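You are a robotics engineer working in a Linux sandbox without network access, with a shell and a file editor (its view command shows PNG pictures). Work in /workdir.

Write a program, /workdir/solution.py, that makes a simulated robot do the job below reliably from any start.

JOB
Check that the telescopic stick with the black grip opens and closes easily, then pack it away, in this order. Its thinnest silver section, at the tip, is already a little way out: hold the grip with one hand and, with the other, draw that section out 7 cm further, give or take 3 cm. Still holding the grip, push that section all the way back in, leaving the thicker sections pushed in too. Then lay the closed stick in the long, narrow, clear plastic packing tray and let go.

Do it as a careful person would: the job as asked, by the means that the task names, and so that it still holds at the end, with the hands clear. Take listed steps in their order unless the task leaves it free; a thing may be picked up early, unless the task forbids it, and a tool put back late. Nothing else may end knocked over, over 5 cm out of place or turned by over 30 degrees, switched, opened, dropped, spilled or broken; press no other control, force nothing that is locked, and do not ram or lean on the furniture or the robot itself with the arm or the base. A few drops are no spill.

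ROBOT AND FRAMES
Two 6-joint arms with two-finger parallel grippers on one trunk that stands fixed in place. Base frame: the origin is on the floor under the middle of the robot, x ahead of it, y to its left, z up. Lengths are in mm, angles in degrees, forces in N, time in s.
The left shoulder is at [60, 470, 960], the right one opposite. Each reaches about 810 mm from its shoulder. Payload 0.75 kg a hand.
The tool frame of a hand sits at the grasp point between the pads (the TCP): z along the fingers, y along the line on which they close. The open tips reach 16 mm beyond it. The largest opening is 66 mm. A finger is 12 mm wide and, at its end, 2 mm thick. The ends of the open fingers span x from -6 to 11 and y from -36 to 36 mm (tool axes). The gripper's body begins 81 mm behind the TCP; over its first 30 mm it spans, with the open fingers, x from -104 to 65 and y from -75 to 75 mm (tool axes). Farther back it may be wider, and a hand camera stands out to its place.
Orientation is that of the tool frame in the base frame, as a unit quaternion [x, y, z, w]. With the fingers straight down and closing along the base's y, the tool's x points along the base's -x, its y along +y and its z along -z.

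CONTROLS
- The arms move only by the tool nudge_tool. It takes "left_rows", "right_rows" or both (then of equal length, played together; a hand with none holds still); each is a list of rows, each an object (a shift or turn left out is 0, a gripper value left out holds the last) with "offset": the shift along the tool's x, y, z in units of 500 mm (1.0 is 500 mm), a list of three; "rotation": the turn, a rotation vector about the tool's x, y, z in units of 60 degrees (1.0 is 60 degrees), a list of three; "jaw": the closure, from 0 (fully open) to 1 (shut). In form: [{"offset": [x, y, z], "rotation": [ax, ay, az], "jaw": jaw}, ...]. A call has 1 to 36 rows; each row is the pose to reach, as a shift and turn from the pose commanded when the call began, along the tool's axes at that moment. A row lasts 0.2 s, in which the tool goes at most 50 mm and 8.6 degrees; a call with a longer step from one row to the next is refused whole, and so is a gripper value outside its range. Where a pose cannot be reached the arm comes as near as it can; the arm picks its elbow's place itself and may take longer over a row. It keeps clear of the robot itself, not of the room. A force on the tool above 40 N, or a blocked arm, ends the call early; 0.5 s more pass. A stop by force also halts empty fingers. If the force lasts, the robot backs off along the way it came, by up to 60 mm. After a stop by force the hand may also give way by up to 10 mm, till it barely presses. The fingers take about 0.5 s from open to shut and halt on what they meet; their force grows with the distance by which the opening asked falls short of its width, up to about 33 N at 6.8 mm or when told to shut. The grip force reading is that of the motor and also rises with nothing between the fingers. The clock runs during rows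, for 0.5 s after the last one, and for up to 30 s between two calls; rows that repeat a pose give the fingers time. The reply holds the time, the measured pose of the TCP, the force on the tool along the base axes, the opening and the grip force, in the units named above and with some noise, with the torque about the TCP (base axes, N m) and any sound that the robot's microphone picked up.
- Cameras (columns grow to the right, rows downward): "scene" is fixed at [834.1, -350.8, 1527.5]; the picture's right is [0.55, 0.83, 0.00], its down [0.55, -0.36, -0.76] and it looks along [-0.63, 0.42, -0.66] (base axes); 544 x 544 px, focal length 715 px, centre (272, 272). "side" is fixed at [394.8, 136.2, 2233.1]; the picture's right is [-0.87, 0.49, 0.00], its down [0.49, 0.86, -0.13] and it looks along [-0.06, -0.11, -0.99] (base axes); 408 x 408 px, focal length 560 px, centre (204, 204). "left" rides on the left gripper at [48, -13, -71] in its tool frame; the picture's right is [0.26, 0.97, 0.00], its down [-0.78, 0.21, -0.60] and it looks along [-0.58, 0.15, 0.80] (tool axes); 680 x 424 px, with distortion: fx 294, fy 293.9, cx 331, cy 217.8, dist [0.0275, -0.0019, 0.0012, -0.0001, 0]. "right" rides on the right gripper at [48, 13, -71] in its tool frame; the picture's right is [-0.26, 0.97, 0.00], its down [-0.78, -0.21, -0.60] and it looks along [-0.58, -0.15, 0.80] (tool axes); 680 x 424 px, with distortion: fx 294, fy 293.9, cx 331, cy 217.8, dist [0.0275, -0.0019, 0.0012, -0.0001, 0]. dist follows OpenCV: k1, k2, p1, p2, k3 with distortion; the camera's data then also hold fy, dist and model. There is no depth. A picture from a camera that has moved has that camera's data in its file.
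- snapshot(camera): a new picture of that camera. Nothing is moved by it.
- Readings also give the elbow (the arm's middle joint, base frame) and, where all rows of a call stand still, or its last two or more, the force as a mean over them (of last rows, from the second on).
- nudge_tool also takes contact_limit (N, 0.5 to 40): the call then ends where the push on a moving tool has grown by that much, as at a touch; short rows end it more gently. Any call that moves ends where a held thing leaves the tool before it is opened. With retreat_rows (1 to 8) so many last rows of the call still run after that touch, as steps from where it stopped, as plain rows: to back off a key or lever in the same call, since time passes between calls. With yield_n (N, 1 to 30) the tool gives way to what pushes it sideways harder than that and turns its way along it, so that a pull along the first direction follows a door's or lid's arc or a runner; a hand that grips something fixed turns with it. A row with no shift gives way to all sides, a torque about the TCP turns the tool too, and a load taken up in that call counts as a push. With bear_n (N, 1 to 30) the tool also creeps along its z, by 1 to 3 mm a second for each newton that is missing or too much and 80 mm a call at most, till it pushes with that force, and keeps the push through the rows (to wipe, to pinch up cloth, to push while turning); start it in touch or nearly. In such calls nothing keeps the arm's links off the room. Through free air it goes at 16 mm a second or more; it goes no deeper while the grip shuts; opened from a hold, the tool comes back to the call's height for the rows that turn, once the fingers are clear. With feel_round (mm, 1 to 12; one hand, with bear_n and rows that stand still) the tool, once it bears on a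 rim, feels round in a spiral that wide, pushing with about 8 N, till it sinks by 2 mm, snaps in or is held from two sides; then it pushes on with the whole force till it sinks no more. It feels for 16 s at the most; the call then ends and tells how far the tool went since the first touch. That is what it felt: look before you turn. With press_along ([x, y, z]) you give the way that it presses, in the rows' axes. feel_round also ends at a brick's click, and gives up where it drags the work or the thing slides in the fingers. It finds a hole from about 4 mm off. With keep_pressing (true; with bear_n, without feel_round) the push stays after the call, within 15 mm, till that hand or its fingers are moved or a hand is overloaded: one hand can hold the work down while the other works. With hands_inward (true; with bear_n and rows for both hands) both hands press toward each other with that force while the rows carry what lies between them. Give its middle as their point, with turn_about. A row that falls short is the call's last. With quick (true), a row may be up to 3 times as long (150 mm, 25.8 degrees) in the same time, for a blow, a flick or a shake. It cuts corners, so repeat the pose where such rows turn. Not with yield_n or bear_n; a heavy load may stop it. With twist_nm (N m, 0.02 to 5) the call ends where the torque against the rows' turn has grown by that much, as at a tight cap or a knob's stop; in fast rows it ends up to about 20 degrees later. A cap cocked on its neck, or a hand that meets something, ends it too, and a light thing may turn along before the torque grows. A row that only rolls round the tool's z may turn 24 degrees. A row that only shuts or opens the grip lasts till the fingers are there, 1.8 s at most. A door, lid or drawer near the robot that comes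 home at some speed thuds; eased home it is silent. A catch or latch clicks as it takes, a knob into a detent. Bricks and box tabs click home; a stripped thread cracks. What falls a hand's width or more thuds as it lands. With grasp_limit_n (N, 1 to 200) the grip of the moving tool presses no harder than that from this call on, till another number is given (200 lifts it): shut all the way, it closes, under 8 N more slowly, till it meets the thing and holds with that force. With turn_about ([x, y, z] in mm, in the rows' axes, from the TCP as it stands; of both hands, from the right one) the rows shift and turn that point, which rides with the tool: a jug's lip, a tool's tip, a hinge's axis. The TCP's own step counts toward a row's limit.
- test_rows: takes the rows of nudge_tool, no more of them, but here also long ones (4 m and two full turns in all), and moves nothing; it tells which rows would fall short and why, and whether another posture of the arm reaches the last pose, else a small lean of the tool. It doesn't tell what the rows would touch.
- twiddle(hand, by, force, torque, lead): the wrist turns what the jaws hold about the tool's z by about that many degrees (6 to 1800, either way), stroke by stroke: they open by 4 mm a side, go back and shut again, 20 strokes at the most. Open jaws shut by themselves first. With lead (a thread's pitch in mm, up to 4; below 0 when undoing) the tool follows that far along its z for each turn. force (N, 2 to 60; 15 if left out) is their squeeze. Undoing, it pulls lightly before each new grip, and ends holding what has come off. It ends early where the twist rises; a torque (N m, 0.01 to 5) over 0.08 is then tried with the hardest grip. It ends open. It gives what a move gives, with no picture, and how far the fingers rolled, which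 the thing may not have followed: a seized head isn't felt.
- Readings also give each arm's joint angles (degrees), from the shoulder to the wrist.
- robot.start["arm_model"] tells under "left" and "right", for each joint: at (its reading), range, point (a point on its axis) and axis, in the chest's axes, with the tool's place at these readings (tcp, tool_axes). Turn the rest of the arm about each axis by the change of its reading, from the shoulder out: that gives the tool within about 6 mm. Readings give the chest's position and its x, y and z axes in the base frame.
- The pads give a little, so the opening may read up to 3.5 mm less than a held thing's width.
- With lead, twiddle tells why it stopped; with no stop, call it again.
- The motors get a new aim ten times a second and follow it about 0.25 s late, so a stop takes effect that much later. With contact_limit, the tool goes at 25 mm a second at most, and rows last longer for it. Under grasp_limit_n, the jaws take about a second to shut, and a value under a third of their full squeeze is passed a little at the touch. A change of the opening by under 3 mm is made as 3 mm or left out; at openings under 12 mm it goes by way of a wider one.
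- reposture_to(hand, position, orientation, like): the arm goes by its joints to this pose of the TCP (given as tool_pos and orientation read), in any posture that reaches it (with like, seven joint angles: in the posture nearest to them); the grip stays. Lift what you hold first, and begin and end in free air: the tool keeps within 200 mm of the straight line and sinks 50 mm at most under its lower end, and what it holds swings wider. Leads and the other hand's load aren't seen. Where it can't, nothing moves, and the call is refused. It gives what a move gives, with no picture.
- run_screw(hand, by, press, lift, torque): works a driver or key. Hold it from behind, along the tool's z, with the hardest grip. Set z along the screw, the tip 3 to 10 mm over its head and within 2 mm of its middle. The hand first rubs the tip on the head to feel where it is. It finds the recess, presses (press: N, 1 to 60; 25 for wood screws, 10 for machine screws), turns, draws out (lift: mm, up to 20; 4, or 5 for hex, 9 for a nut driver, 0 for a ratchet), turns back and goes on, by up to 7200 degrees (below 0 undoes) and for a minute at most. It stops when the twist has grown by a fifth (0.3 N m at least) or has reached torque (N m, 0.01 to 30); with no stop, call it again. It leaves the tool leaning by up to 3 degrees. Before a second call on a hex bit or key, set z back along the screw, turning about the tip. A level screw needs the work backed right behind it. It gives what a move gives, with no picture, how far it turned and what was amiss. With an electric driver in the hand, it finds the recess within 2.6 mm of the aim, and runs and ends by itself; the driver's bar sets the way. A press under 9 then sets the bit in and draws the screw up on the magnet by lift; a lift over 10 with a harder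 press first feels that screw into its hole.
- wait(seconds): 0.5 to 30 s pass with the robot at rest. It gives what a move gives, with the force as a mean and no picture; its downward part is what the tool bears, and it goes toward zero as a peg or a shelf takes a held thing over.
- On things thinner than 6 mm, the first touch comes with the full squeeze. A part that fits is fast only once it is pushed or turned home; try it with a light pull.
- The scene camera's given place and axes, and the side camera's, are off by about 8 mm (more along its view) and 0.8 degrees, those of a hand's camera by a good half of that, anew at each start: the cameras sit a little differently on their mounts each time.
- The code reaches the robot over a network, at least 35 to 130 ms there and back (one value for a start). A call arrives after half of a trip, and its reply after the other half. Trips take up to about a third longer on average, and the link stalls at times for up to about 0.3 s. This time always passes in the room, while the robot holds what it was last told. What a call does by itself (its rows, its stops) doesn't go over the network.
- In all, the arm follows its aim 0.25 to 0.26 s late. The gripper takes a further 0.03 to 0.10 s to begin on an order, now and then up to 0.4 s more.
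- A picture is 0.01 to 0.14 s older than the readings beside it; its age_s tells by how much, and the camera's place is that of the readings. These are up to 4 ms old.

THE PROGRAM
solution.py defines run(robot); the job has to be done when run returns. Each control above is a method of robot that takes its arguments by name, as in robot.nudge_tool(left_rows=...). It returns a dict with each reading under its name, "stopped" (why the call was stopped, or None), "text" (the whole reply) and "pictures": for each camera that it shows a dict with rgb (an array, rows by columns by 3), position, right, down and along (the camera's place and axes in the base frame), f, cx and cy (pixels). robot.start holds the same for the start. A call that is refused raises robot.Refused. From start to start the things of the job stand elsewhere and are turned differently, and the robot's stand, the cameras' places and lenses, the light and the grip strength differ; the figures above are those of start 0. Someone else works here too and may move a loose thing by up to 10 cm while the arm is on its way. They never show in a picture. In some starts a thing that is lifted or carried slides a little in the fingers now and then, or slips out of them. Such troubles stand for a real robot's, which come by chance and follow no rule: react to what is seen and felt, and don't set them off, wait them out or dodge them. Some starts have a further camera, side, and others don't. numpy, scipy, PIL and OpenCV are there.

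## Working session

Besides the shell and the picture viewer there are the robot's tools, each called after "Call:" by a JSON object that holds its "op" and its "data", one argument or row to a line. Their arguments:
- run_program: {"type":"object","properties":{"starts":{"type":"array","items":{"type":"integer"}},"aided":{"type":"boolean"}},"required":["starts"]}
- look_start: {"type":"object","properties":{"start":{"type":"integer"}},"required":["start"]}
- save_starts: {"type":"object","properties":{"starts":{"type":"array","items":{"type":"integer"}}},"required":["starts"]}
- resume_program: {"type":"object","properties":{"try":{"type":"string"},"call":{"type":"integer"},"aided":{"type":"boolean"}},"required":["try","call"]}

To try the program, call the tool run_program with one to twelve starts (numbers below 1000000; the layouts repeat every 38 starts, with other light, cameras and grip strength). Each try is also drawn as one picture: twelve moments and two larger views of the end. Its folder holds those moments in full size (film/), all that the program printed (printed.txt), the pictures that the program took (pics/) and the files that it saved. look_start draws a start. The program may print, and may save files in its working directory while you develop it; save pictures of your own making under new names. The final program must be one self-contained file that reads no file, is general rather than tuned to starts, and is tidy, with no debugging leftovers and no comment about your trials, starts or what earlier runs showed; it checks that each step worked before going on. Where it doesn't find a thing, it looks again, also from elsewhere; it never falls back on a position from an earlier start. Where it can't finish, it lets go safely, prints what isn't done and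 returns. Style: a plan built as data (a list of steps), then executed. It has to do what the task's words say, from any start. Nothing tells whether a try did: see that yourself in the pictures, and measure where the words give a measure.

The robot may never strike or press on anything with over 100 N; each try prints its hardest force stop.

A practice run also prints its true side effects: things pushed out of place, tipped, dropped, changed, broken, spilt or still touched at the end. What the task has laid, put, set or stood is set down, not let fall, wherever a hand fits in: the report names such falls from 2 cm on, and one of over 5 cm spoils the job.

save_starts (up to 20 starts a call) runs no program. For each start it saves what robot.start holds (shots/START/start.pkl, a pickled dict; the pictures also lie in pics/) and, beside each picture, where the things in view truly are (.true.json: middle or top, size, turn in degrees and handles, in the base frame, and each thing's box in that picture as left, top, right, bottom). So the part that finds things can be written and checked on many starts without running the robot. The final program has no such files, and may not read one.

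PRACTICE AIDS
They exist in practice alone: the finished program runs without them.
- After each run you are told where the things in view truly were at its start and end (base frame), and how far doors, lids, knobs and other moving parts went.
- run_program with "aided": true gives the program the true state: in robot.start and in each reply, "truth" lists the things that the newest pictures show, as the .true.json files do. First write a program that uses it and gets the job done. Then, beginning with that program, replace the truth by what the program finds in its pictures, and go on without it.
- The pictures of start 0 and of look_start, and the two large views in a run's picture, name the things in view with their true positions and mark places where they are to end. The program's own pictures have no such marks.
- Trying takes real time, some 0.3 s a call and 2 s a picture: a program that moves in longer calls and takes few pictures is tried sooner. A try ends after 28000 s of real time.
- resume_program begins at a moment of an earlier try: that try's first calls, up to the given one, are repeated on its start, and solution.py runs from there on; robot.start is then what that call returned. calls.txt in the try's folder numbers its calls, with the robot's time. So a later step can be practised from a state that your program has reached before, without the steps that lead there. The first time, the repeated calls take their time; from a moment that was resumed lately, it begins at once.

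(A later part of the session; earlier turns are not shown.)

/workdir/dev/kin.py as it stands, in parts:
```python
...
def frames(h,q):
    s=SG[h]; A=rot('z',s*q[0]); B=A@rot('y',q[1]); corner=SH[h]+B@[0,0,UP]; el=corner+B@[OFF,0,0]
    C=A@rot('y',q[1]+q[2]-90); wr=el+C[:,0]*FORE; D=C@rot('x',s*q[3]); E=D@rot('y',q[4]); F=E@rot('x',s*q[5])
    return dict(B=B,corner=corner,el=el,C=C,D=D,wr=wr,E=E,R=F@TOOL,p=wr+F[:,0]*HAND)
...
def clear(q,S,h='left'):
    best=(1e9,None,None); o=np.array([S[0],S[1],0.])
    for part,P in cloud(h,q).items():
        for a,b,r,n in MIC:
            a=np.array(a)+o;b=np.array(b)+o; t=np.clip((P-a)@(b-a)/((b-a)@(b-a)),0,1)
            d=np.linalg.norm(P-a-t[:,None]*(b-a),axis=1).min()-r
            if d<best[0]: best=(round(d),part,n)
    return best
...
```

```bash
cd /workdir; python3 - <<'E'
import sys,pickle,numpy as np
sys.path.insert(0,'/workdir/dev')
import kin
np.set_printoptions(precision=1,suppress=True,linewidth=200)
log=pickle.load(open('runs/025_start3030/log.pkl','rb'))
last={}
for i,(n,k,r) in enumerate(log):
    if 'truth' in r:
        t=r['truth']
        for x in (t if isinstance(t,list) else t['things']):
            if 'stick' in x['name'] or 'tray' in x['name']: continue
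            s=str({k:v for k,v in x.items() if k not in('box','name','boxes')})
            if last.get(x['name'])!=s: print(i,x['name'],s[:200]); last[x['name']]=s
L=pickle.load(open('dev/layouts.pkl','rb'))
print([(l[0],l[1]) for l in L if l[4][0]<0])
print(sorted({tuple(np.round(l[1][:2],-1)) for l in L}))
for W in (104,108,112,116,120,124,128,132):
    path=[(W,-54,166,-80,92,0),(W,-11,140,-80,92,0),(W,10,102,-80,92,0),(80,28,66,-75,88,0)]
    out=[]
    for S in ((356,188),(456,188),(456,138),(506,188)):
        out.append(min(kin.clear(np.array(a)+(np.array(b)-a)*s,S)+(k,) for k,(a,b) in enumerate(zip(path,path[1:])) for s in np.linspace(0,1,9)))
    print(W,out)
for q in [(112,-54,166,-80,92,0),(112,-11,140,-80,92,0),(112,10,102,-80,92,0),(80,28,66,-75,88,0)]:
    f=kin.frames('left',np.array(q,float)); print(q,f['corner'],f['wr'],f['p'])
print(kin.frames('right',np.array((20,0,92,19,81,-72.))))
E
```

```text
0 warranty card {'centre': [297.0, 555.0, 930.0], 'size': [88.0, 50.0, 0.0], 'yaw': 107.0, 'tilt': 0, 'foot_top_z': [930.0, 930.0]}
0 specification leaflet {'centre': [336.0, 599.0, 931.0], 'corners': [[262.0, 555.0, 931.0], [401.0, 542.0, 930.0], [410.0, 639.0, 934.0], [271.0, 652.0, 933.0]], 'top_z': 934.0, 'own_corners': [[401.0, 542.0, 930.0], [402.0
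0 microphone lead {'centre': [261.0, 614.0, 1212.0], 'corners': [[257.0, 679.0, 1327.0], [250.0, 512.0, 1175.0], [269.0, 528.0, 1157.0], [258.0, 679.0, 1316.0]], 'top_z': 1349.0}
0 practice wall {'centre': [410.0, -660.0, 1080.0], 'size': [270.0, 200.0, 300.0], 'yaw': 90.0, 'tilt': 0, 'foot_top_z': [930.0, 1230.0]}
0 camera box {'centre': [449.0, 740.0, 976.0], 'size': [156.0, 44.0, 93.0], 'yaw': -1.0, 'tilt': 0, 'foot_top_z': [930.0, 1023.0]}
0 zip case {'centre': [404.0, 492.0, 940.0], 'size': [83.0, 148.0, 19.0], 'yaw': 95.0, 'tilt': 0, 'foot_top_z': [930.0, 949.0]}
0 case zip {'centre': [454.0, 546.0, 948.0], 'handles': [[457.0, 548.0, 948.0]], 'moves': 'slides', 'axis': [-1.0, -0.09, 0.0], 'now': 0.0, 'shut_open': [104.0, 0.0]}
0 user guide leaflet {'centre': [477.0, 611.0, 931.0], 'corners': [[404.0, 564.0, 930.0], [544.0, 557.0, 930.0], [549.0, 654.0, 933.0], [409.0, 661.0, 933.0]], 'top_z': 933.0, 'own_corners': [[544.0, 557.0, 930.0], [545.0
0 microphone {'centre': [186.0, 462.0, 1254.0], 'handles': [[210.0, 480.0, 1225.0]], 'moves': 'turns', 'axis': [0.24, 0.72, 0.65], 'pivot': [179.0, 456.0, 1262.0], 'now': 0.0, 'shut_open': [0.0, 25.0]}
0 white charging lead {'centre': [395.0, 425.0, 940.0], 'corners': [[361.0, 418.0, 940.0], [359.0, 407.0, 943.0], [440.0, 420.0, 944.0], [433.0, 434.0, 941.0]], 'top_z': 944.0}
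0 microphone bracket {'centre': [201.0, 541.0, 1335.0], 'handles': [[200.0, 517.0, 1317.0]], 'moves': 'turns', 'axis': [0.84, -0.54, 0.0], 'pivot': [205.0, 599.0, 1368.0], 'now': 0.0, 'shut_open': [0.0, -25.0]}
0 zip case lid {'centre': [412.0, 405.0, 945.0], 'handles': [[416.0, 367.0, 964.0]], 'moves': 'turns', 'axis': [1.0, 0.09, 0.0], 'pivot': [408.0, 450.0, 949.0], 'now': 167.3, 'shut_open': [0.0, 178.0]}
0 lid pocket cord {'centre': [416.0, 407.0, 950.0], 'corners': [[413.0, 443.0, 946.0], [420.0, 371.0, 955.0], [420.0, 371.0, 955.0], [413.0, 443.0, 946.0]], 'top_z': 955.0}
1 big white plug {'centre': [449.0, 435.0, 941.0], 'size': [8.0, 15.0, 20.0], 'yaw': 95.0, 'tilt': 90, 'foot_top_z': [936.0, 946.0]}
2 mirror tip {'centre': [595.0, -125.0, 952.0], 'size': [27.0, 26.0, 44.0], 'yaw': 68.0, 'tilt': 0, 'foot_top_z': [930.0, 974.0]}
2 practice drain pipe {'centre': [648.0, -440.0, 990.0], 'size': [120.0, 624.0, 119.0], 'yaw': 90.0, 'tilt': 0, 'foot_top_z': [930.0, 1049.0]}
2 magnet tip {'centre': [610.0, -80.0, 956.0], 'size': [27.0, 26.0, 53.0], 'yaw': 63.0, 'tilt': 0, 'foot_top_z': [930.0, 983.0]}
3 microphone lead {'centre': [255.0, 615.0, 1211.0], 'corners': [[257.0, 679.0, 1327.0], [250.0, 512.0, 1175.0], [269.0, 529.0, 1157.0], [257.0, 679.0, 1327.0]], 'top_z': 1349.0}
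3 foam windscreen {'centre': [148.0, 432.0, 1300.0], 'size': [74.0, 70.0, 82.0], 'yaw': 72.0, 'tilt': 46, 'foot_top_z': [1236.0, 1363.0]}
3 hook tip {'centre': [595.0, -35.0, 960.0], 'size': [27.0, 26.0, 59.0], 'yaw': 59.0, 'tilt': 0, 'foot_top_z': [930.0, 989.0]}
3 boom lock knob {'centre': [226.0, 591.0, 1367.0], 'handles': [[227.0, 590.0, 1367.0]], 'moves': 'turns', 'axis': [0.84, -0.54, 0.0], 'pivot': [221.0, 594.0, 1367.0], 'now': 0.0, 'shut_open': [0.0, 120.0]}
4 meter pin cover {'centre': [607.0, -576.0, 942.0], 'size': [22.0, 42.0, 24.0], 'yaw': 100.0, 'tilt': 90, 'foot_top_z': [931.0, 953.0]}
4 steel parts dish {'centre': [720.0, -35.0, 944.0], 'size': [100.0, 97.0, 28.0], 'yaw': 90.0, 'tilt': 0, 'foot_top_z': [930.0, 958.0]}
6 lid pocket cord {'centre': [432.0, 408.0, 950.0], 'corners': [[429.0, 444.0, 946.0], [435.0, 372.0, 955.0], [435.0, 372.0, 955.0], [429.0, 444.0, 946.0]], 'top_z': 955.0}
6 lid pocket cord {'centre': [445.0, 410.0, 950.0], 'corners': [[442.0, 446.0, 946.0], [448.0, 374.0, 955.0], [448.0, 374.0, 955.0], [442.0, 446.0, 946.0]], 'top_z': 955.0}
6 wrist cord {'centre': [446.0, 330.0, 932.0], 'corners': [[380.0, 328.0, 940.0], [515.0, 312.0, 932.0], [513.0, 320.0, 932.0], [385.0, 340.0, 933.0]], 'top_z': 940.0}
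6 quick start card {'centre': [446.0, 410.0, 943.0], 'size': [64.0, 56.0, 1.0], 'yaw': 95.0, 'tilt': 13, 'foot_top_z': [935.0, 950.0]}
6 lid pocket cord {'centre': [458.0, 411.0, 950.0], 'corners': [[455.0, 447.0, 946.0], [461.0, 375.0, 955.0], [461.0, 375.0, 955.0], [455.0, 447.0, 946.0]], 'top_z': 955.0}
6 small white plug {'centre': [454.0, 421.0, 944.0], 'size': [6.0, 11.0, 15.0], 'yaw': 95.0, 'tilt': 90, 'foot_top_z': [940.0, 948.0]}
7 lid pocket cord {'centre': [416.0, 407.0, 950.0], 'corners': [[413.0, 443.0, 946.0], [420.0, 371.0, 955.0], [420.0, 371.0, 955.0], [413.0, 443.0, 946.0]], 'top_z': 955.0}
7 lid pocket cord {'centre': [432.0, 408.0, 950.0], 'corners': [[429.0, 444.0, 946.0], [435.0, 372.0, 955.0], [435.0, 372.0, 955.0], [429.0, 444.0, 946.0]], 'top_z': 955.0}
7 lid pocket cord {'centre': [445.0, 410.0, 950.0], 'corners': [[442.0, 446.0, 946.0], [448.0, 374.0, 955.0], [448.0, 374.0, 955.0], [442.0, 446.0, 946.0]], 'top_z': 955.0}
7 lid pocket cord {'centre': [458.0, 411.0, 950.0], 'corners': [[455.0, 447.0, 946.0], [461.0, 375.0, 955.0], [461.0, 375.0, 955.0], [455.0, 447.0, 946.0]], 'top_z': 955.0}
8 lid pocket cord {'centre': [416.0, 407.0, 950.0], 'corners': [[413.0, 443.0, 946.0], [420.0, 371.0, 955.0], [420.0, 371.0, 955.0], [413.0, 443.0, 946.0]], 'top_z': 955.0}
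8 lid pocket cord {'centre': [432.0, 408.0, 950.0], 'corners': [[429.0, 444.0, 946.0], [435.0, 372.0, 955.0], [435.0, 372.0, 955.0], [429.0, 444.0, 946.0]], 'top_z': 955.0}
8 lid pocket cord {'centre': [445.0, 410.0, 950.0], 'corners': [[442.0, 446.0, 946.0], [448.0, 374.0, 955.0], [448.0, 374.0, 955.0], [442.0, 446.0, 946.0]], 'top_z': 955.0}
9 foam windscreen {'centre': [151.0, 431.0, 1300.0], 'size': [74.0, 70.0, 82.0], 'yaw': 72.0, 'tilt': 46, 'foot_top_z': [1237.0, 1363.0]}
9 microphone {'centre': [187.0, 461.0, 1254.0], 'handles': [[210.0, 480.0, 1225.0]], 'moves': 'turns', 'axis': [0.23, 0.72, 0.65], 'pivot': [180.0, 455.0, 1263.0], 'now': 0.9, 'shut_open': [0.0, 25.0]}
10 inspection camera {'centre': [580.0, 139.0, 943.0], 'size': [26.0, 26.0, 78.0], 'yaw': 98.0, 'tilt': 90, 'foot_top_z': [930.0, 956.0], 'handles': [[580.0, 133.0, 943.0]]}
10 viewer power button {'centre': [692.0, 166.0, 949.0], 'handles': [[692.0, 166.0, 950.0]], 'moves': 'slides', 'axis': [0.0, 0.0, -1.0], 'now': -0.0, 'shut_open': [0.0, 2.0]}
10 camera viewer {'centre': [705.0, 115.0, 939.0], 'size': [18.0, 78.0, 136.0], 'yaw': 85.0, 'tilt': 90, 'foot_top_z': [930.0, 948.0]}
10 lid pocket cord {'centre': [416.0, 407.0, 950.0], 'corners': [[413.0, 443.0, 946.0], [420.0, 371.0, 955.0], [420.0, 371.0, 955.0], [413.0, 443.0, 946.0]], 'top_z': 955.0}
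11 viewer still button {'centre': [721.0, 166.0, 949.0], 'handles': [[721.0, 166.0, 950.0]], 'moves': 'slides', 'axis': [0.0, 0.0, -1.0], 'now': -0.0, 'shut_open': [0.0, 2.0]}
11 lid pocket cord {'centre': [432.0, 408.0, 950.0], 'corners': [[429.0, 444.0, 946.0], [435.0, 372.0, 955.0], [435.0, 372.0, 955.0], [429.0, 444.0, 946.0]], 'top_z': 955.0}
20 lid pocket cord {'centre': [416.0, 407.0, 950.0], 'corners': [[413.0, 443.0, 946.0], [420.0, 371.0, 955.0], [420.0, 371.0, 955.0], [413.0, 443.0, 946.0]], 'top_z': 955.0}
20 lid pocket cord {'centre': [432.0, 408.0, 950.0], 'corners': [[429.0, 444.0, 946.0], [435.0, 372.0, 955.0], [435.0, 372.0, 955.0], [429.0, 444.0, 946.0]], 'top_z': 955.0}
20 lid pocket cord {'centre': [445.0, 410.0, 950.0], 'corners': [[442.0, 446.0, 946.0], [448.0, 374.0, 955.0], [448.0, 374.0, 955.0], [442.0, 446.0, 946.0]], 'top_z': 955.0}
20 lid pocket cord {'centre': [458.0, 411.0, 950.0], 'corners': [[455.0, 447.0, 946.0], [461.0, 375.0, 955.0], [461.0, 375.0, 955.0], [455.0, 447.0, 946.0]], 'top_z': 955.0}
21 lid pocket cord {'centre': [416.0, 407.0, 950.0], 'corners': [[413.0, 443.0, 946.0], [420.0, 371.0, 955.0], [420.0, 371.0, 955.0], [413.0, 443.0, 946.0]], 'top_z': 955.0}
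21 lid pocket cord {'centre': [432.0, 408.0, 950.0], 'corners': [[429.0, 444.0, 946.0], [435.0, 372.0, 955.0], [435.0, 372.0, 955.0], [429.0, 444.0, 946.0]], 'top_z': 955.0}
21 lid pocket cord {'centre': [445.0, 410.0, 950.0], 'corners': [[442.0, 446.0, 946.0], [448.0, 374.0, 955.0], [448.0, 374.0, 955.0], [442.0, 446.0, 946.0]], 'top_z': 955.0}
21 lid pocket cord {'centre': [458.0, 411.0, 950.0], 'corners': [[455.0, 447.0, 946.0], [461.0, 375.0, 955.0], [461.0, 375.0, 955.0], [455.0, 447.0, 946.0]], 'top_z': 955.0}
22 lid pocket cord {'centre': [416.0, 407.0, 950.0], 'corners': [[413.0, 443.0, 946.0], [420.0, 371.0, 955.0], [420.0, 371.0, 955.0], [413.0, 443.0, 946.0]], 'top_z': 955.0}
22 lid pocket cord {'centre': [432.0, 408.0, 950.0], 'corners': [[429.0, 444.0, 946.0], [435.0, 372.0, 955.0], [435.0, 372.0, 955.0], [429.0, 444.0, 946.0]], 'top_z': 955.0}
22 lid pocket cord {'centre': [445.0, 410.0, 950.0], 'corners': [[442.0, 446.0, 946.0], [448.0, 374.0, 955.0], [448.0, 374.0, 955.0], [442.0, 446.0, 946.0]], 'top_z': 955.0}
22 lid pocket cord {'centre': [458.0, 411.0, 950.0], 'corners': [[455.0, 447.0, 946.0], [461.0, 375.0, 955.0], [461.0, 375.0, 955.0], [455.0, 447.0, 946.0]], 'top_z': 955.0}
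23 camera power button {'centre': [582.0, 122.0, 956.0], 'handles': [[582.0, 122.0, 957.0]], 'moves': 'slides', 'axis': [0.0, 0.0, -1.0], 'now': -0.0, 'shut_open': [0.0, 2.0]}
23 camera light button {'centre': [580.0, 139.0, 956.0], 'handles': [[580.0, 139.0, 957.0]], 'moves': 'slides', 'axis': [0.0, 0.0, -1.0], 'now': -0.0, 'shut_open': [0.0, 2.0]}
23 lid pocket cord {'centre': [416.0, 407.0, 950.0], 'corners': [[413.0, 443.0, 946.0], [420.0, 371.0, 955.0], [420.0, 371.0, 955.0], [413.0, 443.0, 946.0]], 'top_z': 955.0}
23 lid pocket cord {'centre': [432.0, 408.0, 950.0], 'corners': [[429.0, 444.0, 946.0], [435.0, 372.0, 955.0], [435.0, 372.0, 955.0], [429.0, 444.0, 946.0]], 'top_z': 955.0}
24 lid pocket cord {'centre': [416.0, 407.0, 950.0], 'corners': [[413.0, 443.0, 946.0], [420.0, 371.0, 955.0], [420.0, 371.0, 955.0], [413.0, 443.0, 946.0]], 'top_z': 955.0}
24 lid pocket cord {'centre': [432.0, 408.0, 950.0], 'corners': [[429.0, 444.0, 946.0], [435.0, 372.0, 955.0], [435.0, 372.0, 955.0], [429.0, 444.0, 946.0]], 'top_z': 955.0}
25 lid pocket cord {'centre': [416.0, 407.0, 950.0], 'corners': [[413.0, 443.0, 946.0], [420.0, 371.0, 955.0], [420.0, 371.0, 955.0], [413.0, 443.0, 946.0]], 'top_z': 955.0}
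25 lid pocket cord {'centre': [432.0, 408.0, 950.0], 'corners': [[429.0, 444.0, 946.0], [435.0, 372.0, 955.0], [435.0, 372.0, 955.0], [429.0, 444.0, 946.0]], 'top_z': 955.0}
26 lid pocket cord {'centre': [416.0, 407.0, 950.0], 'corners': [[413.0, 443.0, 946.0], [420.0, 371.0, 955.0], [420.0, 371.0, 955.0], [413.0, 443.0, 946.0]], 'top_z': 955.0}
26 lid pocket cord {'centre': [432.0, 408.0, 950.0], 'corners': [[429.0, 444.0, 946.0], [435.0, 372.0, 955.0], [435.0, 372.0, 955.0], [429.0, 444.0, 946.0]], 'top_z': 955.0}
27 lid pocket cord {'centre': [416.0, 407.0, 950.0], 'corners': [[413.0, 443.0, 946.0], [420.0, 371.0, 955.0], [420.0, 371.0, 955.0], [413.0, 443.0, 946.0]], 'top_z': 955.0}
27 lid pocket cord {'centre': [432.0, 408.0, 950.0], 'corners': [[429.0, 444.0, 946.0], [435.0, 372.0, 955.0], [435.0, 372.0, 955.0], [429.0, 444.0, 946.0]], 'top_z': 955.0}
28 lid pocket cord {'centre': [416.0, 407.0, 950.0], 'corners': [[413.0, 443.0, 946.0], [420.0, 371.0, 955.0], [420.0, 371.0, 955.0], [413.0, 443.0, 946.0]], 'top_z': 955.0}
28 lid pocket cord {'centre': [432.0, 408.0, 950.0], 'corners': [[429.0, 444.0, 946.0], [435.0, 372.0, 955.0], [435.0, 372.0, 955.0], [429.0, 444.0, 946.0]], 'top_z': 955.0}
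29 lid pocket cord {'centre': [416.0, 407.0, 950.0], 'corners': [[413.0, 443.0, 946.0], [420.0, 371.0, 955.0], [420.0, 371.0, 955.0], [413.0, 443.0, 946.0]], 'top_z': 955.0}
29 lid pocket cord {'centre': [432.0, 408.0, 950.0], 'corners': [[429.0, 444.0, 946.0], [435.0, 372.0, 955.0], [435.0, 372.0, 955.0], [429.0, 444.0, 946.0]], 'top_z': 955.0}
30 lid pocket cord {'centre': [416.0, 407.0, 950.0], 'corners': [[413.0, 443.0, 946.0], [420.0, 371.0, 955.0], [420.0, 371.0, 955.0], [413.0, 443.0, 946.0]], 'top_z': 955.0}
30 lid pocket cord {'centre': [432.0, 408.0, 950.0], 'corners': [[429.0, 444.0, 946.0], [435.0, 372.0, 955.0], [435.0, 372.0, 955.0], [429.0, 444.0, 946.0]], 'top_z': 955.0}
30 lid pocket cord {'centre': [445.0, 410.0, 950.0], 'corners': [[442.0, 446.0, 946.0], [448.0, 374.0, 955.0], [448.0, 374.0, 955.0], [442.0, 446.0, 946.0]], 'top_z': 955.0}
31 lid pocket cord {'centre': [416.0, 407.0, 950.0], 'corners': [[413.0, 443.0, 946.0], [420.0, 371.0, 955.0], [420.0, 371.0, 955.0], [413.0, 443.0, 946.0]], 'top_z': 955.0}
31 lid pocket cord {'centre': [432.0, 408.0, 950.0], 'corners': [[429.0, 444.0, 946.0], [435.0, 372.0, 955.0], [435.0, 372.0, 955.0], [429.0, 444.0, 946.0]], 'top_z': 955.0}
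31 lid pocket cord {'centre': [445.0, 410.0, 950.0], 'corners': [[442.0, 446.0, 946.0], [448.0, 374.0, 955.0], [448.0, 374.0, 955.0], [442.0, 446.0, 946.0]], 'top_z': 955.0}
32 lid pocket cord {'centre': [416.0, 407.0, 950.0], 'corners': [[413.0, 443.0, 946.0], [420.0, 371.0, 955.0], [420.0, 371.0, 955.0], [413.0, 443.0, 946.0]], 'top_z': 955.0}
32 lid pocket cord {'centre': [432.0, 408.0, 950.0], 'corners': [[429.0, 444.0, 946.0], [435.0, 372.0, 955.0], [435.0, 372.0, 955.0], [429.0, 444.0, 946.0]], 'top_z': 955.0}
32 lid pocket cord {'centre': [445.0, 410.0, 950.0], 'corners': [[442.0, 446.0, 946.0], [448.0, 374.0, 955.0], [448.0, 374.0, 955.0], [442.0, 446.0, 946.0]], 'top_z': 955.0}
33 lid pocket cord {'centre': [416.0, 407.0, 950.0], 'corners': [[413.0, 443.0, 946.0], [420.0, 371.0, 955.0], [420.0, 371.0, 955.0], [413.0, 443.0, 946.0]], 'top_z': 955.0}
33 lid pocket cord {'centre': [432.0, 408.0, 950.0], 'corners': [[429.0, 444.0, 946.0], [435.0, 372.0, 955.0], [435.0, 372.0, 955.0], [429.0, 444.0, 946.0]], 'top_z': 955.0}
33 lid pocket cord {'centre': [445.0, 410.0, 950.0], 'corners': [[442.0, 446.0, 946.0], [448.0, 374.0, 955.0], [448.0, 374.0, 955.0], [442.0, 446.0, 946.0]], 'top_z': 955.0}
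34 lid pocket cord {'centre': [416.0, 407.0, 950.0], 'corners': [[413.0, 443.0, 946.0], [420.0, 371.0, 955.0], [420.0, 371.0, 955.0], [413.0, 443.0, 946.0]], 'top_z': 955.0}
34 lid pocket cord {'centre': [432.0, 408.0, 950.0], 'corners': [[429.0, 444.0, 946.0], [435.0, 372.0, 955.0], [435.0, 372.0, 955.0], [429.0, 444.0, 946.0]], 'top_z': 955.0}
34 lid pocket cord {'centre': [445.0, 410.0, 950.0], 'corners': [[442.0, 446.0, 946.0], [448.0, 374.0, 955.0], [448.0, 374.0, 955.0], [442.0, 446.0, 946.0]], 'top_z': 955.0}
35 lid pocket cord {'centre': [416.0, 407.0, 950.0], 'corners': [[413.0, 443.0, 946.0], [420.0, 371.0, 955.0], [420.0, 371.0, 955.0], [413.0, 443.0, 946.0]], 'top_z': 955.0}
35 lid pocket cord {'centre': [432.0, 408.0, 950.0], 'corners': [[429.0, 444.0, 946.0], [435.0, 372.0, 955.0], [435.0, 372.0, 955.0], [429.0, 444.0, 946.0]], 'top_z': 955.0}
< truncated lines 90-122 >
...], [448.0, 374.0, 955.0], [448.0, 374.0, 955.0], [442.0, 446.0, 946.0]], 'top_z': 955.0}
43 lid pocket cord {'centre': [458.0, 411.0, 950.0], 'corners': [[455.0, 447.0, 946.0], [461.0, 375.0, 955.0], [461.0, 375.0, 955.0], [455.0, 447.0, 946.0]], 'top_z': 955.0}
44 lid pocket cord {'centre': [416.0, 407.0, 950.0], 'corners': [[413.0, 443.0, 946.0], [420.0, 371.0, 955.0], [420.0, 371.0, 955.0], [413.0, 443.0, 946.0]], 'top_z': 955.0}
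44 lid pocket cord {'centre': [432.0, 408.0, 950.0], 'corners': [[429.0, 444.0, 946.0], [435.0, 372.0, 955.0], [435.0, 372.0, 955.0], [429.0, 444.0, 946.0]], 'top_z': 955.0}
44 lid pocket cord {'centre': [445.0, 410.0, 950.0], 'corners': [[442.0, 446.0, 946.0], [448.0, 374.0, 955.0], [448.0, 374.0, 955.0], [442.0, 446.0, 946.0]], 'top_z': 955.0}
44 lid pocket cord {'centre': [458.0, 411.0, 950.0], 'corners': [[455.0, 447.0, 946.0], [461.0, 375.0, 955.0], [461.0, 375.0, 955.0], [455.0, 447.0, 946.0]], 'top_z': 955.0}
45 lid pocket cord {'centre': [416.0, 407.0, 950.0], 'corners': [[413.0, 443.0, 946.0], [420.0, 371.0, 955.0], [420.0, 371.0, 955.0], [413.0, 443.0, 946.0]], 'top_z': 955.0}
45 lid pocket cord {'centre': [432.0, 408.0, 950.0], 'corners': [[429.0, 444.0, 946.0], [435.0, 372.0, 955.0], [435.0, 372.0, 955.0], [429.0, 444.0, 946.0]], 'top_z': 955.0}
45 lid pocket cord {'centre': [445.0, 410.0, 950.0], 'corners': [[442.0, 446.0, 946.0], [448.0, 374.0, 955.0], [448.0, 374.0, 955.0], [442.0, 446.0, 946.0]], 'top_z': 955.0}
45 lid pocket cord {'centre': [458.0, 411.0, 950.0], 'corners': [[455.0, 447.0, 946.0], [461.0, 375.0, 955.0], [461.0, 375.0, 955.0], [455.0, 447.0, 946.0]], 'top_z': 955.0}
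46 lid pocket cord {'centre': [416.0, 407.0, 950.0], 'corners': [[413.0, 443.0, 946.0], [420.0, 371.0, 955.0], [420.0, 371.0, 955.0], [413.0, 443.0, 946.0]], 'top_z': 955.0}
46 lid pocket cord {'centre': [432.0, 408.0, 950.0], 'corners': [[429.0, 444.0, 946.0], [435.0, 372.0, 955.0], [435.0, 372.0, 955.0], [429.0, 444.0, 946.0]], 'top_z': 955.0}
46 lid pocket cord {'centre': [445.0, 410.0, 950.0], 'corners': [[442.0, 446.0, 946.0], [448.0, 374.0, 955.0], [448.0, 374.0, 955.0], [442.0, 446.0, 946.0]], 'top_z': 955.0}
46 lid pocket cord {'centre': [458.0, 411.0, 950.0], 'corners': [[455.0, 447.0, 946.0], [461.0, 375.0, 955.0], [461.0, 375.0, 955.0], [455.0, 447.0, 946.0]], 'top_z': 955.0}
47 lid pocket cord {'centre': [416.0, 407.0, 950.0], 'corners': [[413.0, 443.0, 946.0], [420.0, 371.0, 955.0], [420.0, 371.0, 955.0], [413.0, 443.0, 946.0]], 'top_z': 955.0}
47 lid pocket cord {'centre': [432.0, 408.0, 950.0], 'corners': [[429.0, 444.0, 946.0], [435.0, 372.0, 955.0], [435.0, 372.0, 955.0], [429.0, 444.0, 946.0]], 'top_z': 955.0}
47 lid pocket cord {'centre': [445.0, 410.0, 950.0], 'corners': [[442.0, 446.0, 946.0], [448.0, 374.0, 955.0], [448.0, 374.0, 955.0], [442.0, 446.0, 946.0]], 'top_z': 955.0}
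47 lid pocket cord {'centre': [458.0, 411.0, 950.0], 'corners': [[455.0, 447.0, 946.0], [461.0, 375.0, 955.0], [461.0, 375.0, 955.0], [455.0, 447.0, 946.0]], 'top_z': 955.0}
48 lid pocket cord {'centre': [416.0, 407.0, 950.0], 'corners': [[413.0, 443.0, 946.0], [420.0, 371.0, 955.0], [420.0, 371.0, 955.0], [413.0, 443.0, 946.0]], 'top_z': 955.0}
48 lid pocket cord {'centre': [432.0, 408.0, 950.0], 'corners': [[429.0, 444.0, 946.0], [435.0, 372.0, 955.0], [435.0, 372.0, 955.0], [429.0, 444.0, 946.0]], 'top_z': 955.0}
48 lid pocket cord {'centre': [445.0, 410.0, 950.0], 'corners': [[442.0, 446.0, 946.0], [448.0, 374.0, 955.0], [448.0, 374.0, 955.0], [442.0, 446.0, 946.0]], 'top_z': 955.0}
48 lid pocket cord {'centre': [458.0, 411.0, 950.0], 'corners': [[455.0, 447.0, 946.0], [461.0, 375.0, 955.0], [461.0, 375.0, 955.0], [455.0, 447.0, 946.0]], 'top_z': 955.0}
49 lid pocket cord {'centre': [416.0, 407.0, 950.0], 'corners': [[413.0, 443.0, 946.0], [420.0, 371.0, 955.0], [420.0, 371.0, 955.0], [413.0, 443.0, 946.0]], 'top_z': 955.0}
49 lid pocket cord {'centre': [432.0, 408.0, 950.0], 'corners': [[429.0, 444.0, 946.0], [435.0, 372.0, 955.0], [435.0, 372.0, 955.0], [429.0, 444.0, 946.0]], 'top_z': 955.0}
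49 lid pocket cord {'centre': [445.0, 410.0, 950.0], 'corners': [[442.0, 446.0, 946.0], [448.0, 374.0, 955.0], [448.0, 374.0, 955.0], [442.0, 446.0, 946.0]], 'top_z': 955.0}
49 lid pocket cord {'centre': [458.0, 411.0, 950.0], 'corners': [[455.0, 447.0, 946.0], [461.0, 375.0, 955.0], [461.0, 375.0, 955.0], [455.0, 447.0, 946.0]], 'top_z': 955.0}
50 lid pocket cord {'centre': [416.0, 407.0, 950.0], 'corners': [[413.0, 443.0, 946.0], [420.0, 371.0, 955.0], [420.0, 371.0, 955.0], [413.0, 443.0, 946.0]], 'top_z': 955.0}
50 lid pocket cord {'centre': [432.0, 408.0, 950.0], 'corners': [[429.0, 444.0, 946.0], [435.0, 372.0, 955.0], [435.0, 372.0, 955.0], [429.0, 444.0, 946.0]], 'top_z': 955.0}
50 lid pocket cord {'centre': [445.0, 410.0, 950.0], 'corners': [[442.0, 446.0, 946.0], [448.0, 374.0, 955.0], [448.0, 374.0, 955.0], [442.0, 446.0, 946.0]], 'top_z': 955.0}
50 lid pocket cord {'centre': [458.0, 411.0, 950.0], 'corners': [[455.0, 447.0, 946.0], [461.0, 375.0, 955.0], [461.0, 375.0, 955.0], [455.0, 447.0, 946.0]], 'top_z': 955.0}
51 wrist cord {'centre': [446.0, 330.0, 932.0], 'corners': [[381.0, 328.0, 941.0], [515.0, 312.0, 932.0], [513.0, 320.0, 932.0], [385.0, 340.0, 933.0]], 'top_z': 941.0}
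51 lid pocket cord {'centre': [416.0, 407.0, 950.0], 'corners': [[413.0, 443.0, 946.0], [420.0, 371.0, 955.0], [420.0, 371.0, 955.0], [413.0, 443.0, 946.0]], 'top_z': 955.0}
51 lid pocket cord {'centre': [432.0, 408.0, 950.0], 'corners': [[429.0, 444.0, 946.0], [435.0, 372.0, 955.0], [435.0, 372.0, 955.0], [429.0, 444.0, 946.0]], 'top_z': 955.0}
51 lid pocket cord {'centre': [445.0, 410.0, 950.0], 'corners': [[442.0, 446.0, 946.0], [448.0, 374.0, 955.0], [448.0, 374.0, 955.0], [442.0, 446.0, 946.0]], 'top_z': 955.0}
51 lid pocket cord {'centre': [458.0, 411.0, 950.0], 'corners': [[455.0, 447.0, 946.0], [461.0, 375.0, 955.0], [461.0, 375.0, 955.0], [455.0, 447.0, 946.0]], 'top_z': 955.0}
52 wrist cord {'centre': [446.0, 330.0, 932.0], 'corners': [[381.0, 327.0, 940.0], [515.0, 312.0, 932.0], [513.0, 320.0, 932.0], [385.0, 340.0, 933.0]], 'top_z': 940.0}
52 lid pocket cord {'centre': [416.0, 407.0, 950.0], 'corners': [[413.0, 443.0, 946.0], [420.0, 371.0, 955.0], [420.0, 371.0, 955.0], [413.0, 443.0, 946.0]], 'top_z': 955.0}
52 lid pocket cord {'centre': [432.0, 408.0, 950.0], 'corners': [[429.0, 444.0, 946.0], [435.0, 372.0, 955.0], [435.0, 372.0, 955.0], [429.0, 444.0, 946.0]], 'top_z': 955.0}
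52 lid pocket cord {'centre': [445.0, 410.0, 950.0], 'corners': [[442.0, 446.0, 946.0], [448.0, 374.0, 955.0], [448.0, 374.0, 955.0], [442.0, 446.0, 946.0]], 'top_z': 955.0}
52 lid pocket cord {'centre': [458.0, 411.0, 950.0], 'corners': [[455.0, 447.0, 946.0], [461.0, 375.0, 955.0], [461.0, 375.0, 955.0], [455.0, 447.0, 946.0]], 'top_z': 955.0}
53 wrist cord {'centre': [382.0, 199.0, 933.0], 'corners': [[351.0, 140.0, 937.0], [359.0, 136.0, 943.0], [422.0, 257.0, 932.0], [407.0, 257.0, 932.0]], 'top_z': 943.0}
54 wrist cord {'centre': [382.0, 198.0, 932.0], 'corners': [[353.0, 139.0, 935.0], [362.0, 134.0, 940.0], [422.0, 257.0, 932.0], [406.0, 257.0, 932.0]], 'top_z': 940.0}
61 lid pocket cord {'centre': [416.0, 407.0, 950.0], 'corners': [[413.0, 443.0, 946.0], [420.0, 371.0, 955.0], [420.0, 371.0, 955.0], [413.0, 443.0, 946.0]], 'top_z': 955.0}
77 wrist cord {'centre': [379.0, 189.0, 938.0], 'corners': [[353.0, 135.0, 958.0], [360.0, 135.0, 965.0], [416.0, 248.0, 932.0], [401.0, 247.0, 932.0]], 'top_z': 965.0}
80 wrist cord {'centre': [379.0, 189.0, 938.0], 'corners': [[353.0, 135.0, 958.0], [360.0, 135.0, 966.0], [416.0, 248.0, 932.0], [401.0, 247.0, 932.0]], 'top_z': 966.0}
81 wrist cord {'centre': [379.0, 188.0, 938.0], 'corners': [[353.0, 134.0, 959.0], [360.0, 135.0, 966.0], [416.0, 247.0, 932.0], [401.0, 246.0, 932.0]], 'top_z': 966.0}
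81 lid pocket cord {'centre': [432.0, 408.0, 950.0], 'corners': [[429.0, 444.0, 946.0], [435.0, 372.0, 955.0], [435.0, 372.0, 955.0], [429.0, 444.0, 946.0]], 'top_z': 955.0}
82 wrist cord {'centre': [379.0, 188.0, 938.0], 'corners': [[353.0, 134.0, 959.0], [360.0, 135.0, 967.0], [416.0, 247.0, 932.0], [401.0, 246.0, 932.0]], 'top_z': 967.0}
82 lid pocket cord {'centre': [416.0, 407.0, 950.0], 'corners': [[413.0, 443.0, 946.0], [420.0, 371.0, 955.0], [420.0, 371.0, 955.0], [413.0, 443.0, 946.0]], 'top_z': 955.0}
82 lid pocket cord {'centre': [432.0, 408.0, 950.0], 'corners': [[429.0, 444.0, 946.0], [435.0, 372.0, 955.0], [435.0, 372.0, 955.0], [429.0, 444.0, 946.0]], 'top_z': 955.0}
86 wrist cord {'centre': [379.0, 188.0, 938.0], 'corners': [[354.0, 134.0, 960.0], [360.0, 135.0, 967.0], [416.0, 247.0, 932.0], [401.0, 246.0, 932.0]], 'top_z': 967.0}
92 wrist cord {'centre': [379.0, 188.0, 938.0], 'corners': [[354.0, 134.0, 960.0], [361.0, 135.0, 967.0], [416.0, 247.0, 932.0], [401.0, 246.0, 932.0]], 'top_z': 967.0}
93 wrist cord {'centre': [379.0, 188.0, 938.0], 'corners': [[354.0, 134.0, 960.0], [361.0, 135.0, 967.0], [416.0, 247.0, 932.0], [401.0, 245.0, 932.0]], 'top_z': 967.0}
95 wrist cord {'centre': [378.0, 183.0, 938.0], 'corners': [[351.0, 133.0, 954.0], [352.0, 131.0, 961.0], [414.0, 243.0, 932.0], [406.0, 243.0, 932.0]], 'top_z': 968.0}
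96 wrist cord {'centre': [378.0, 183.0, 938.0], 'corners': [[351.0, 133.0, 954.0], [352.0, 131.0, 961.0], [414.0, 243.0, 932.0], [406.0, 243.0, 932.0]], 'top_z': 969.0}
101 wrist cord {'centre': [378.0, 183.0, 938.0], 'corners': [[352.0, 133.0, 954.0], [352.0, 131.0, 962.0], [414.0, 243.0, 932.0], [406.0, 243.0, 932.0]], 'top_z': 969.0}
107 wrist cord {'centre': [380.0, 184.0, 939.0], 'corners': [[358.0, 140.0, 952.0], [359.0, 138.0, 959.0], [414.0, 243.0, 932.0], [406.0, 243.0, 932.0]], 'top_z': 972.0}
108 wrist cord {'centre': [378.0, 184.0, 939.0], 'corners': [[355.0, 136.0, 957.0], [355.0, 136.0, 957.0], [414.0, 243.0, 932.0], [406.0, 243.0, 932.0]], 'top_z': 970.0}
109 wrist cord {'centre': [378.0, 184.0, 938.0], 'corners': [[353.0, 135.0, 956.0], [355.0, 135.0, 964.0], [414.0, 243.0, 932.0], [406.0, 243.0, 932.0]], 'top_z': 970.0}
116 wrist cord {'centre': [414.0, 240.0, 937.0], 'corners': [[359.0, 242.0, 932.0], [455.0, 241.0, 938.0], [463.0, 253.0, 964.0], [359.0, 264.0, 932.0]], 'top_z': 965.0}
117 wrist cord {'centre': [437.0, 266.0, 937.0], 'corners': [[371.0, 259.0, 932.0], [385.0, 242.0, 932.0], [497.0, 294.0, 958.0], [497.0, 294.0, 958.0]], 'top_z': 959.0}
117 lid pocket cord {'centre': [458.0, 411.0, 950.0], 'corners': [[455.0, 447.0, 946.0], [461.0, 375.0, 955.0], [461.0, 375.0, 955.0], [455.0, 447.0, 946.0]], 'top_z': 955.0}
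117 lid pocket cord {'centre': [445.0, 410.0, 950.0], 'corners': [[442.0, 446.0, 946.0], [448.0, 374.0, 955.0], [448.0, 374.0, 955.0], [442.0, 446.0, 946.0]], 'top_z': 955.0}
117 lid pocket cord {'centre': [432.0, 408.0, 950.0], 'corners': [[429.0, 444.0, 946.0], [435.0, 372.0, 955.0], [435.0, 372.0, 955.0], [429.0, 444.0, 946.0]], 'top_z': 955.0}
118 wrist cord {'centre': [441.0, 270.0, 939.0], 'corners': [[376.0, 260.0, 932.0], [390.0, 243.0, 932.0], [500.0, 294.0, 966.0], [500.0, 294.0, 966.0]], 'top_z': 967.0}
118 lid pocket cord {'centre': [458.0, 411.0, 950.0], 'corners': [[455.0, 447.0, 946.0], [461.0, 375.0, 955.0], [461.0, 375.0, 955.0], [455.0, 447.0, 946.0]], 'top_z': 955.0}
118 lid pocket cord {'centre': [445.0, 410.0, 950.0], 'corners': [[442.0, 446.0, 946.0], [448.0, 374.0, 955.0], [448.0, 374.0, 955.0], [442.0, 446.0, 946.0]], 'top_z': 955.0}
118 lid pocket cord {'centre': [432.0, 408.0, 950.0], 'corners': [[429.0, 444.0, 946.0], [435.0, 372.0, 955.0], [435.0, 372.0, 955.0], [429.0, 444.0, 946.0]], 'top_z': 955.0}
119 wrist cord {'centre': [442.0, 270.0, 939.0], 'corners': [[376.0, 260.0, 932.0], [391.0, 243.0, 932.0], [500.0, 294.0, 967.0], [500.0, 294.0, 967.0]], 'top_z': 968.0}
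119 lid pocket cord {'centre': [458.0, 411.0, 950.0], 'corners': [[455.0, 447.0, 946.0], [461.0, 375.0, 955.0], [461.0, 375.0, 955.0], [455.0, 447.0, 946.0]], 'top_z': 955.0}
124 wrist cord {'centre': [442.0, 271.0, 939.0], 'corners': [[376.0, 260.0, 932.0], [384.0, 247.0, 932.0], [500.0, 294.0, 967.0], [500.0, 294.0, 967.0]], 'top_z': 968.0}
128 wrist cord {'centre': [441.0, 272.0, 937.0], 'corners': [[375.0, 260.0, 932.0], [384.0, 247.0, 932.0], [502.0, 292.0, 955.0], [502.0, 292.0, 955.0]], 'top_z': 956.0}
133 wrist cord {'centre': [439.0, 273.0, 936.0], 'corners': [[374.0, 259.0, 932.0], [384.0, 247.0, 932.0], [499.0, 292.0, 945.0], [493.0, 298.0, 947.0]], 'top_z': 950.0}
[(10, [456.0, 188.0, 940.0]), (19, [456.0, 138.0, 940.0]), (21, [456.0, 188.0, 940.0]), (26, [506.0, 188.0, 940.0]), (28, [356.0, 188.0, 940.0])]
[(np.float64(360.0), np.float64(190.0)), (np.float64(410.0), np.float64(140.0)), (np.float64(410.0), np.float64(190.0)), (np.float64(410.0), np.float64(240.0)), (np.float64(460.0), np.float64(90.0)), (np.float64(460.0), np.float64(140.0)), (np.float64(460.0), np.float64(190.0)), (np.float64(460.0), np.float64(240.0)), (np.float64(510.0), np.float64(190.0)), (np.float64(510.0), np.float64(240.0))]
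104 [(8, 'fore', 'foam', 1), (103, 'fore', 'foam', 0), (111, 'upper', 'foam', 2), (151, 'fore', 'foam', 0)]
108 [(9, 'fore', 'foam', 1), (102, 'fore', 'foam', 0), (111, 'upper', 'foam', 2), (149, 'fore', 'foam', 0)]
112 [(10, 'fore', 'foam', 0), (100, 'fore', 'foam', 0), (111, 'upper', 'foam', 2), (147, 'fore', 'foam', 0)]
116 [(9, 'fore', 'foam', 0), (98, 'fore', 'foam', 0), (111, 'upper', 'foam', 2), (143, 'fore', 'foam', 0)]
120 [(10, 'fore', 'foam', 0), (95, 'fore', 'foam', 0), (111, 'upper', 'foam', 2), (139, 'fore', 'foam', 0)]
124 [(10, 'fore', 'foam', 0), (91, 'fore', 'foam', 0), (111, 'upper', 'foam', 2), (133, 'fore', 'foam', 0)]
128 [(7, 'fore', 'foam', 0), (87, 'fore', 'foam', 0), (111, 'upper', 'foam', 2), (127, 'fore', 'foam', 0)]
132 [(3, 'fore', 'lead', 0), (81, 'fore', 'foam', 0), (101, 'fore', 'lead', 0), (119, 'fore', 'foam', 0)]
(112, -54, 166, -80, 92, 0) [ 150.9  695.  1136.3] [  33.6  404.7 1072.1] [ 223.4  349.  1042.6]
(112, -11, 140, -80, 92, 0) [  81.4  523.1 1254.5] [ -27.8  252.7 1077.1] [ 164.9  204.3 1054.5]
(112, 10, 102, -80, 92, 0) [  40.5  421.7 1255.4] [ -85.7  109.4 1132.7] [ 104.1   53.7 1103.2]
(80, 28, 66, -75, 88, 0) [  84.5  331.3 1224.9] [ 145.6  -15.2 1176. ] [ 336.3   15.  1123.9]
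{'B': array([[ 0.9, -0.3,  0. ],
       [ 0.3,  0.9,  0. ],
       [ 0. ,  0. ,  1. ]]), 'corner': array([  60., -470., 1260.]), 'el': array([ 116. , -449.6, 1260. ]), 'C': array([[ 0.9, -0.3,  0. ],
       [ 0.3,  0.9,  0. ],
       [-0. ,  0. ,  1. ]]), 'D': array([[ 0.9, -0.3,  0.1],
       [ 0.3,  0.9, -0.3],
       [-0. ,  0.3,  0.9]]), 'wr': array([ 397.7, -347.1, 1249.5]), 'E': array([[ 0. , -0.3,  0.9],
       [ 0.3,  0.9,  0.3],
       [-0.9,  0.3,  0.1]]), 'R': array([[ 0. , -1. ,  0. ],
       [-0.9, -0. ,  0.3],
       [-0.3, -0. , -0.9]]), 'p': array([ 399. , -278.2, 1061.8])}
```

View /workdir/runs/025_start3030/film.png

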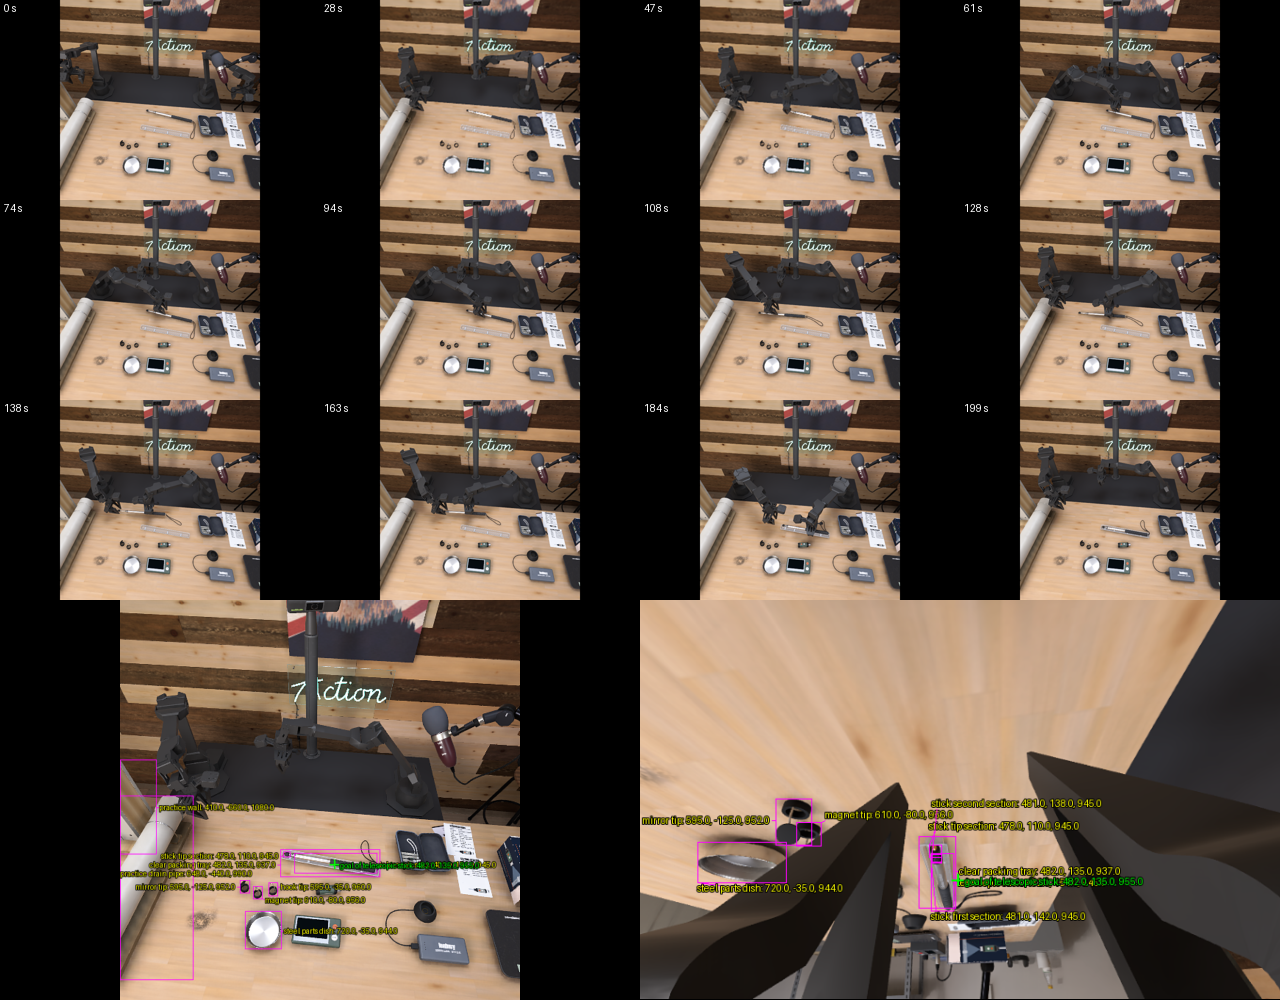

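```bash
cd /workdir; python3 - <<'E'
import sys,numpy as np
sys.path.insert(0,'/workdir/dev')
import kin
np.set_printoptions(precision=0,suppress=True,linewidth=220)
leans=np.arange(-42,31,6)
print('     ',leans)
for bends in ([(-54,166),(-11,140),(10,102),(28,66)],[(-54,166),(-11,150),(10,135),(28,110)]):
  print(bends)
  for W in range(96,171,6):
    row=[]
    for l in leans:
        b=np.interp(l,*zip(*bends))
        c=kin.clear(np.array((W,l,b,-80,92,0.)),(356,188)); row.append(f'{c[0]:4d}{c[1][0]}{c[2][0]}')
    print(W,' '.join(row))
E
```

```text
      [-42 -36 -30 -24 -18 -12  -6   0   6  12  18  24  30]
[(-54, 166), (-11, 140), (10, 102), (28, 66)]
96   99hb   84fb   65fb   41ff   26ff   14ff    5ff   13ff   20uf   34uf   50uf   75uf  104uf
102   91fb   74fb   58fb   37ff   23ff   13ff    7ff   16uf   26uf   39uf   57uf   83uf  112uf
108   79fb   64fb   51fb   34ff   20ff   12ff   11ff   18uf   32uf   44uf   65uf   91uf  120uf
114   62ul   54fb   44fb   30ff   17ff   10ff   15ff   21uf   36uf   49uf   72uf  100uf  128uf
120   46ul   45fb   38fb   25ff   14ff    9ff   18uf   24uf   39uf   55uf   79uf  107uf  136uf
126   36ul   36fb   31fb   19ff   10ff    9ff   17uf   28uf   41uf   60uf   86uf  115uf  143uf
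132   18ul   27fb   22fb   13ff    5ff   11ff   16uf   32uf   43uf   65uf   92uf  122uf  150uf
138    4ul   16fb   14fb    7ff    2ff    9uf   17uf   31uf   46uf   70uf   99uf  128uf  157uf
144    5fb    5fb    5fb    0ff    0ff    5uf   18uf   31uf   49uf   75uf  105uf  134uf  163uf
150  -10fb   -9fb   -7fb   -8ff   -2ff    3uf   18uf   30uf   52uf   80uf  110uf  140uf  169uf
156  -22fb  -23fb  -18fb  -15ff   -6uf    2uf   14uf   30uf   55uf   84uf  115uf  145uf  174uf
162  -23fb  -25ub  -25fb  -21ub   -9uf    2uf   11uf   31uf   58uf   88uf  120uf  150uf  179uf
168  -21ub  -22ub  -25ub  -25ub  -15ub   -1uf    9uf   32uf   60uf   92uf  124uf  154uf  183uf
[(-54, 166), (-11, 150), (10, 135), (28, 110)]
96  103hb   84fb   66fb   46ff   28ff   14ff    5ff   13uf   20uf   34uf   50uf   75uf  104uf
102   91fb   75fb   59fb   41ff   25ff   13ff    8ff   16uf   26uf   39uf   57uf   83uf  112uf
108   79fb   65fb   52fb   37ff   21ff   11ff   13ff   18uf   32uf   44uf   65uf   91uf  120uf
114   62ul   55fb   46fb   32ff   18ff   10ff   17ff   21uf   36uf   49uf   72uf  100uf  128uf
120   46ul   46fb   39fb   26ff   14ff   10ff   18uf   24uf   39uf   55uf   79uf  107uf  136uf
126   36ul   37fb   30fb   20ff    9ff   10ff   17uf   28uf   41uf   60uf   86uf  115uf  143uf
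132   18ul   27fb   22fb   14ff    5ff   12uf   16uf   32uf   43uf   65uf   92uf  122uf  150uf
138    4ul   17fb   14fb    6ff    3ff    9uf   17uf   31uf   46uf   70uf   99uf  128uf  157uf
144    5fb    5fb    5fb   -1ff    1ff    5uf   18uf   31uf   49uf   75uf  105uf  134uf  163uf
150  -10fb   -9fb   -6fb   -9ff   -1uf    3uf   18uf   30uf   52uf   80uf  110uf  140uf  169uf
156  -22fb  -23fb  -18fb  -15ff   -6uf    2uf   14uf   30uf   55uf   84uf  115uf  145uf  174uf
162  -22fb  -25ub  -25fb  -21ub   -9uf    2uf   11uf   31uf   58uf   88uf  120uf  150uf  179uf
168  -22fb  -22ub  -25ub  -25ub  -15ub   -1uf    9uf   32uf   60uf   92uf  124uf  154uf  183uf
```

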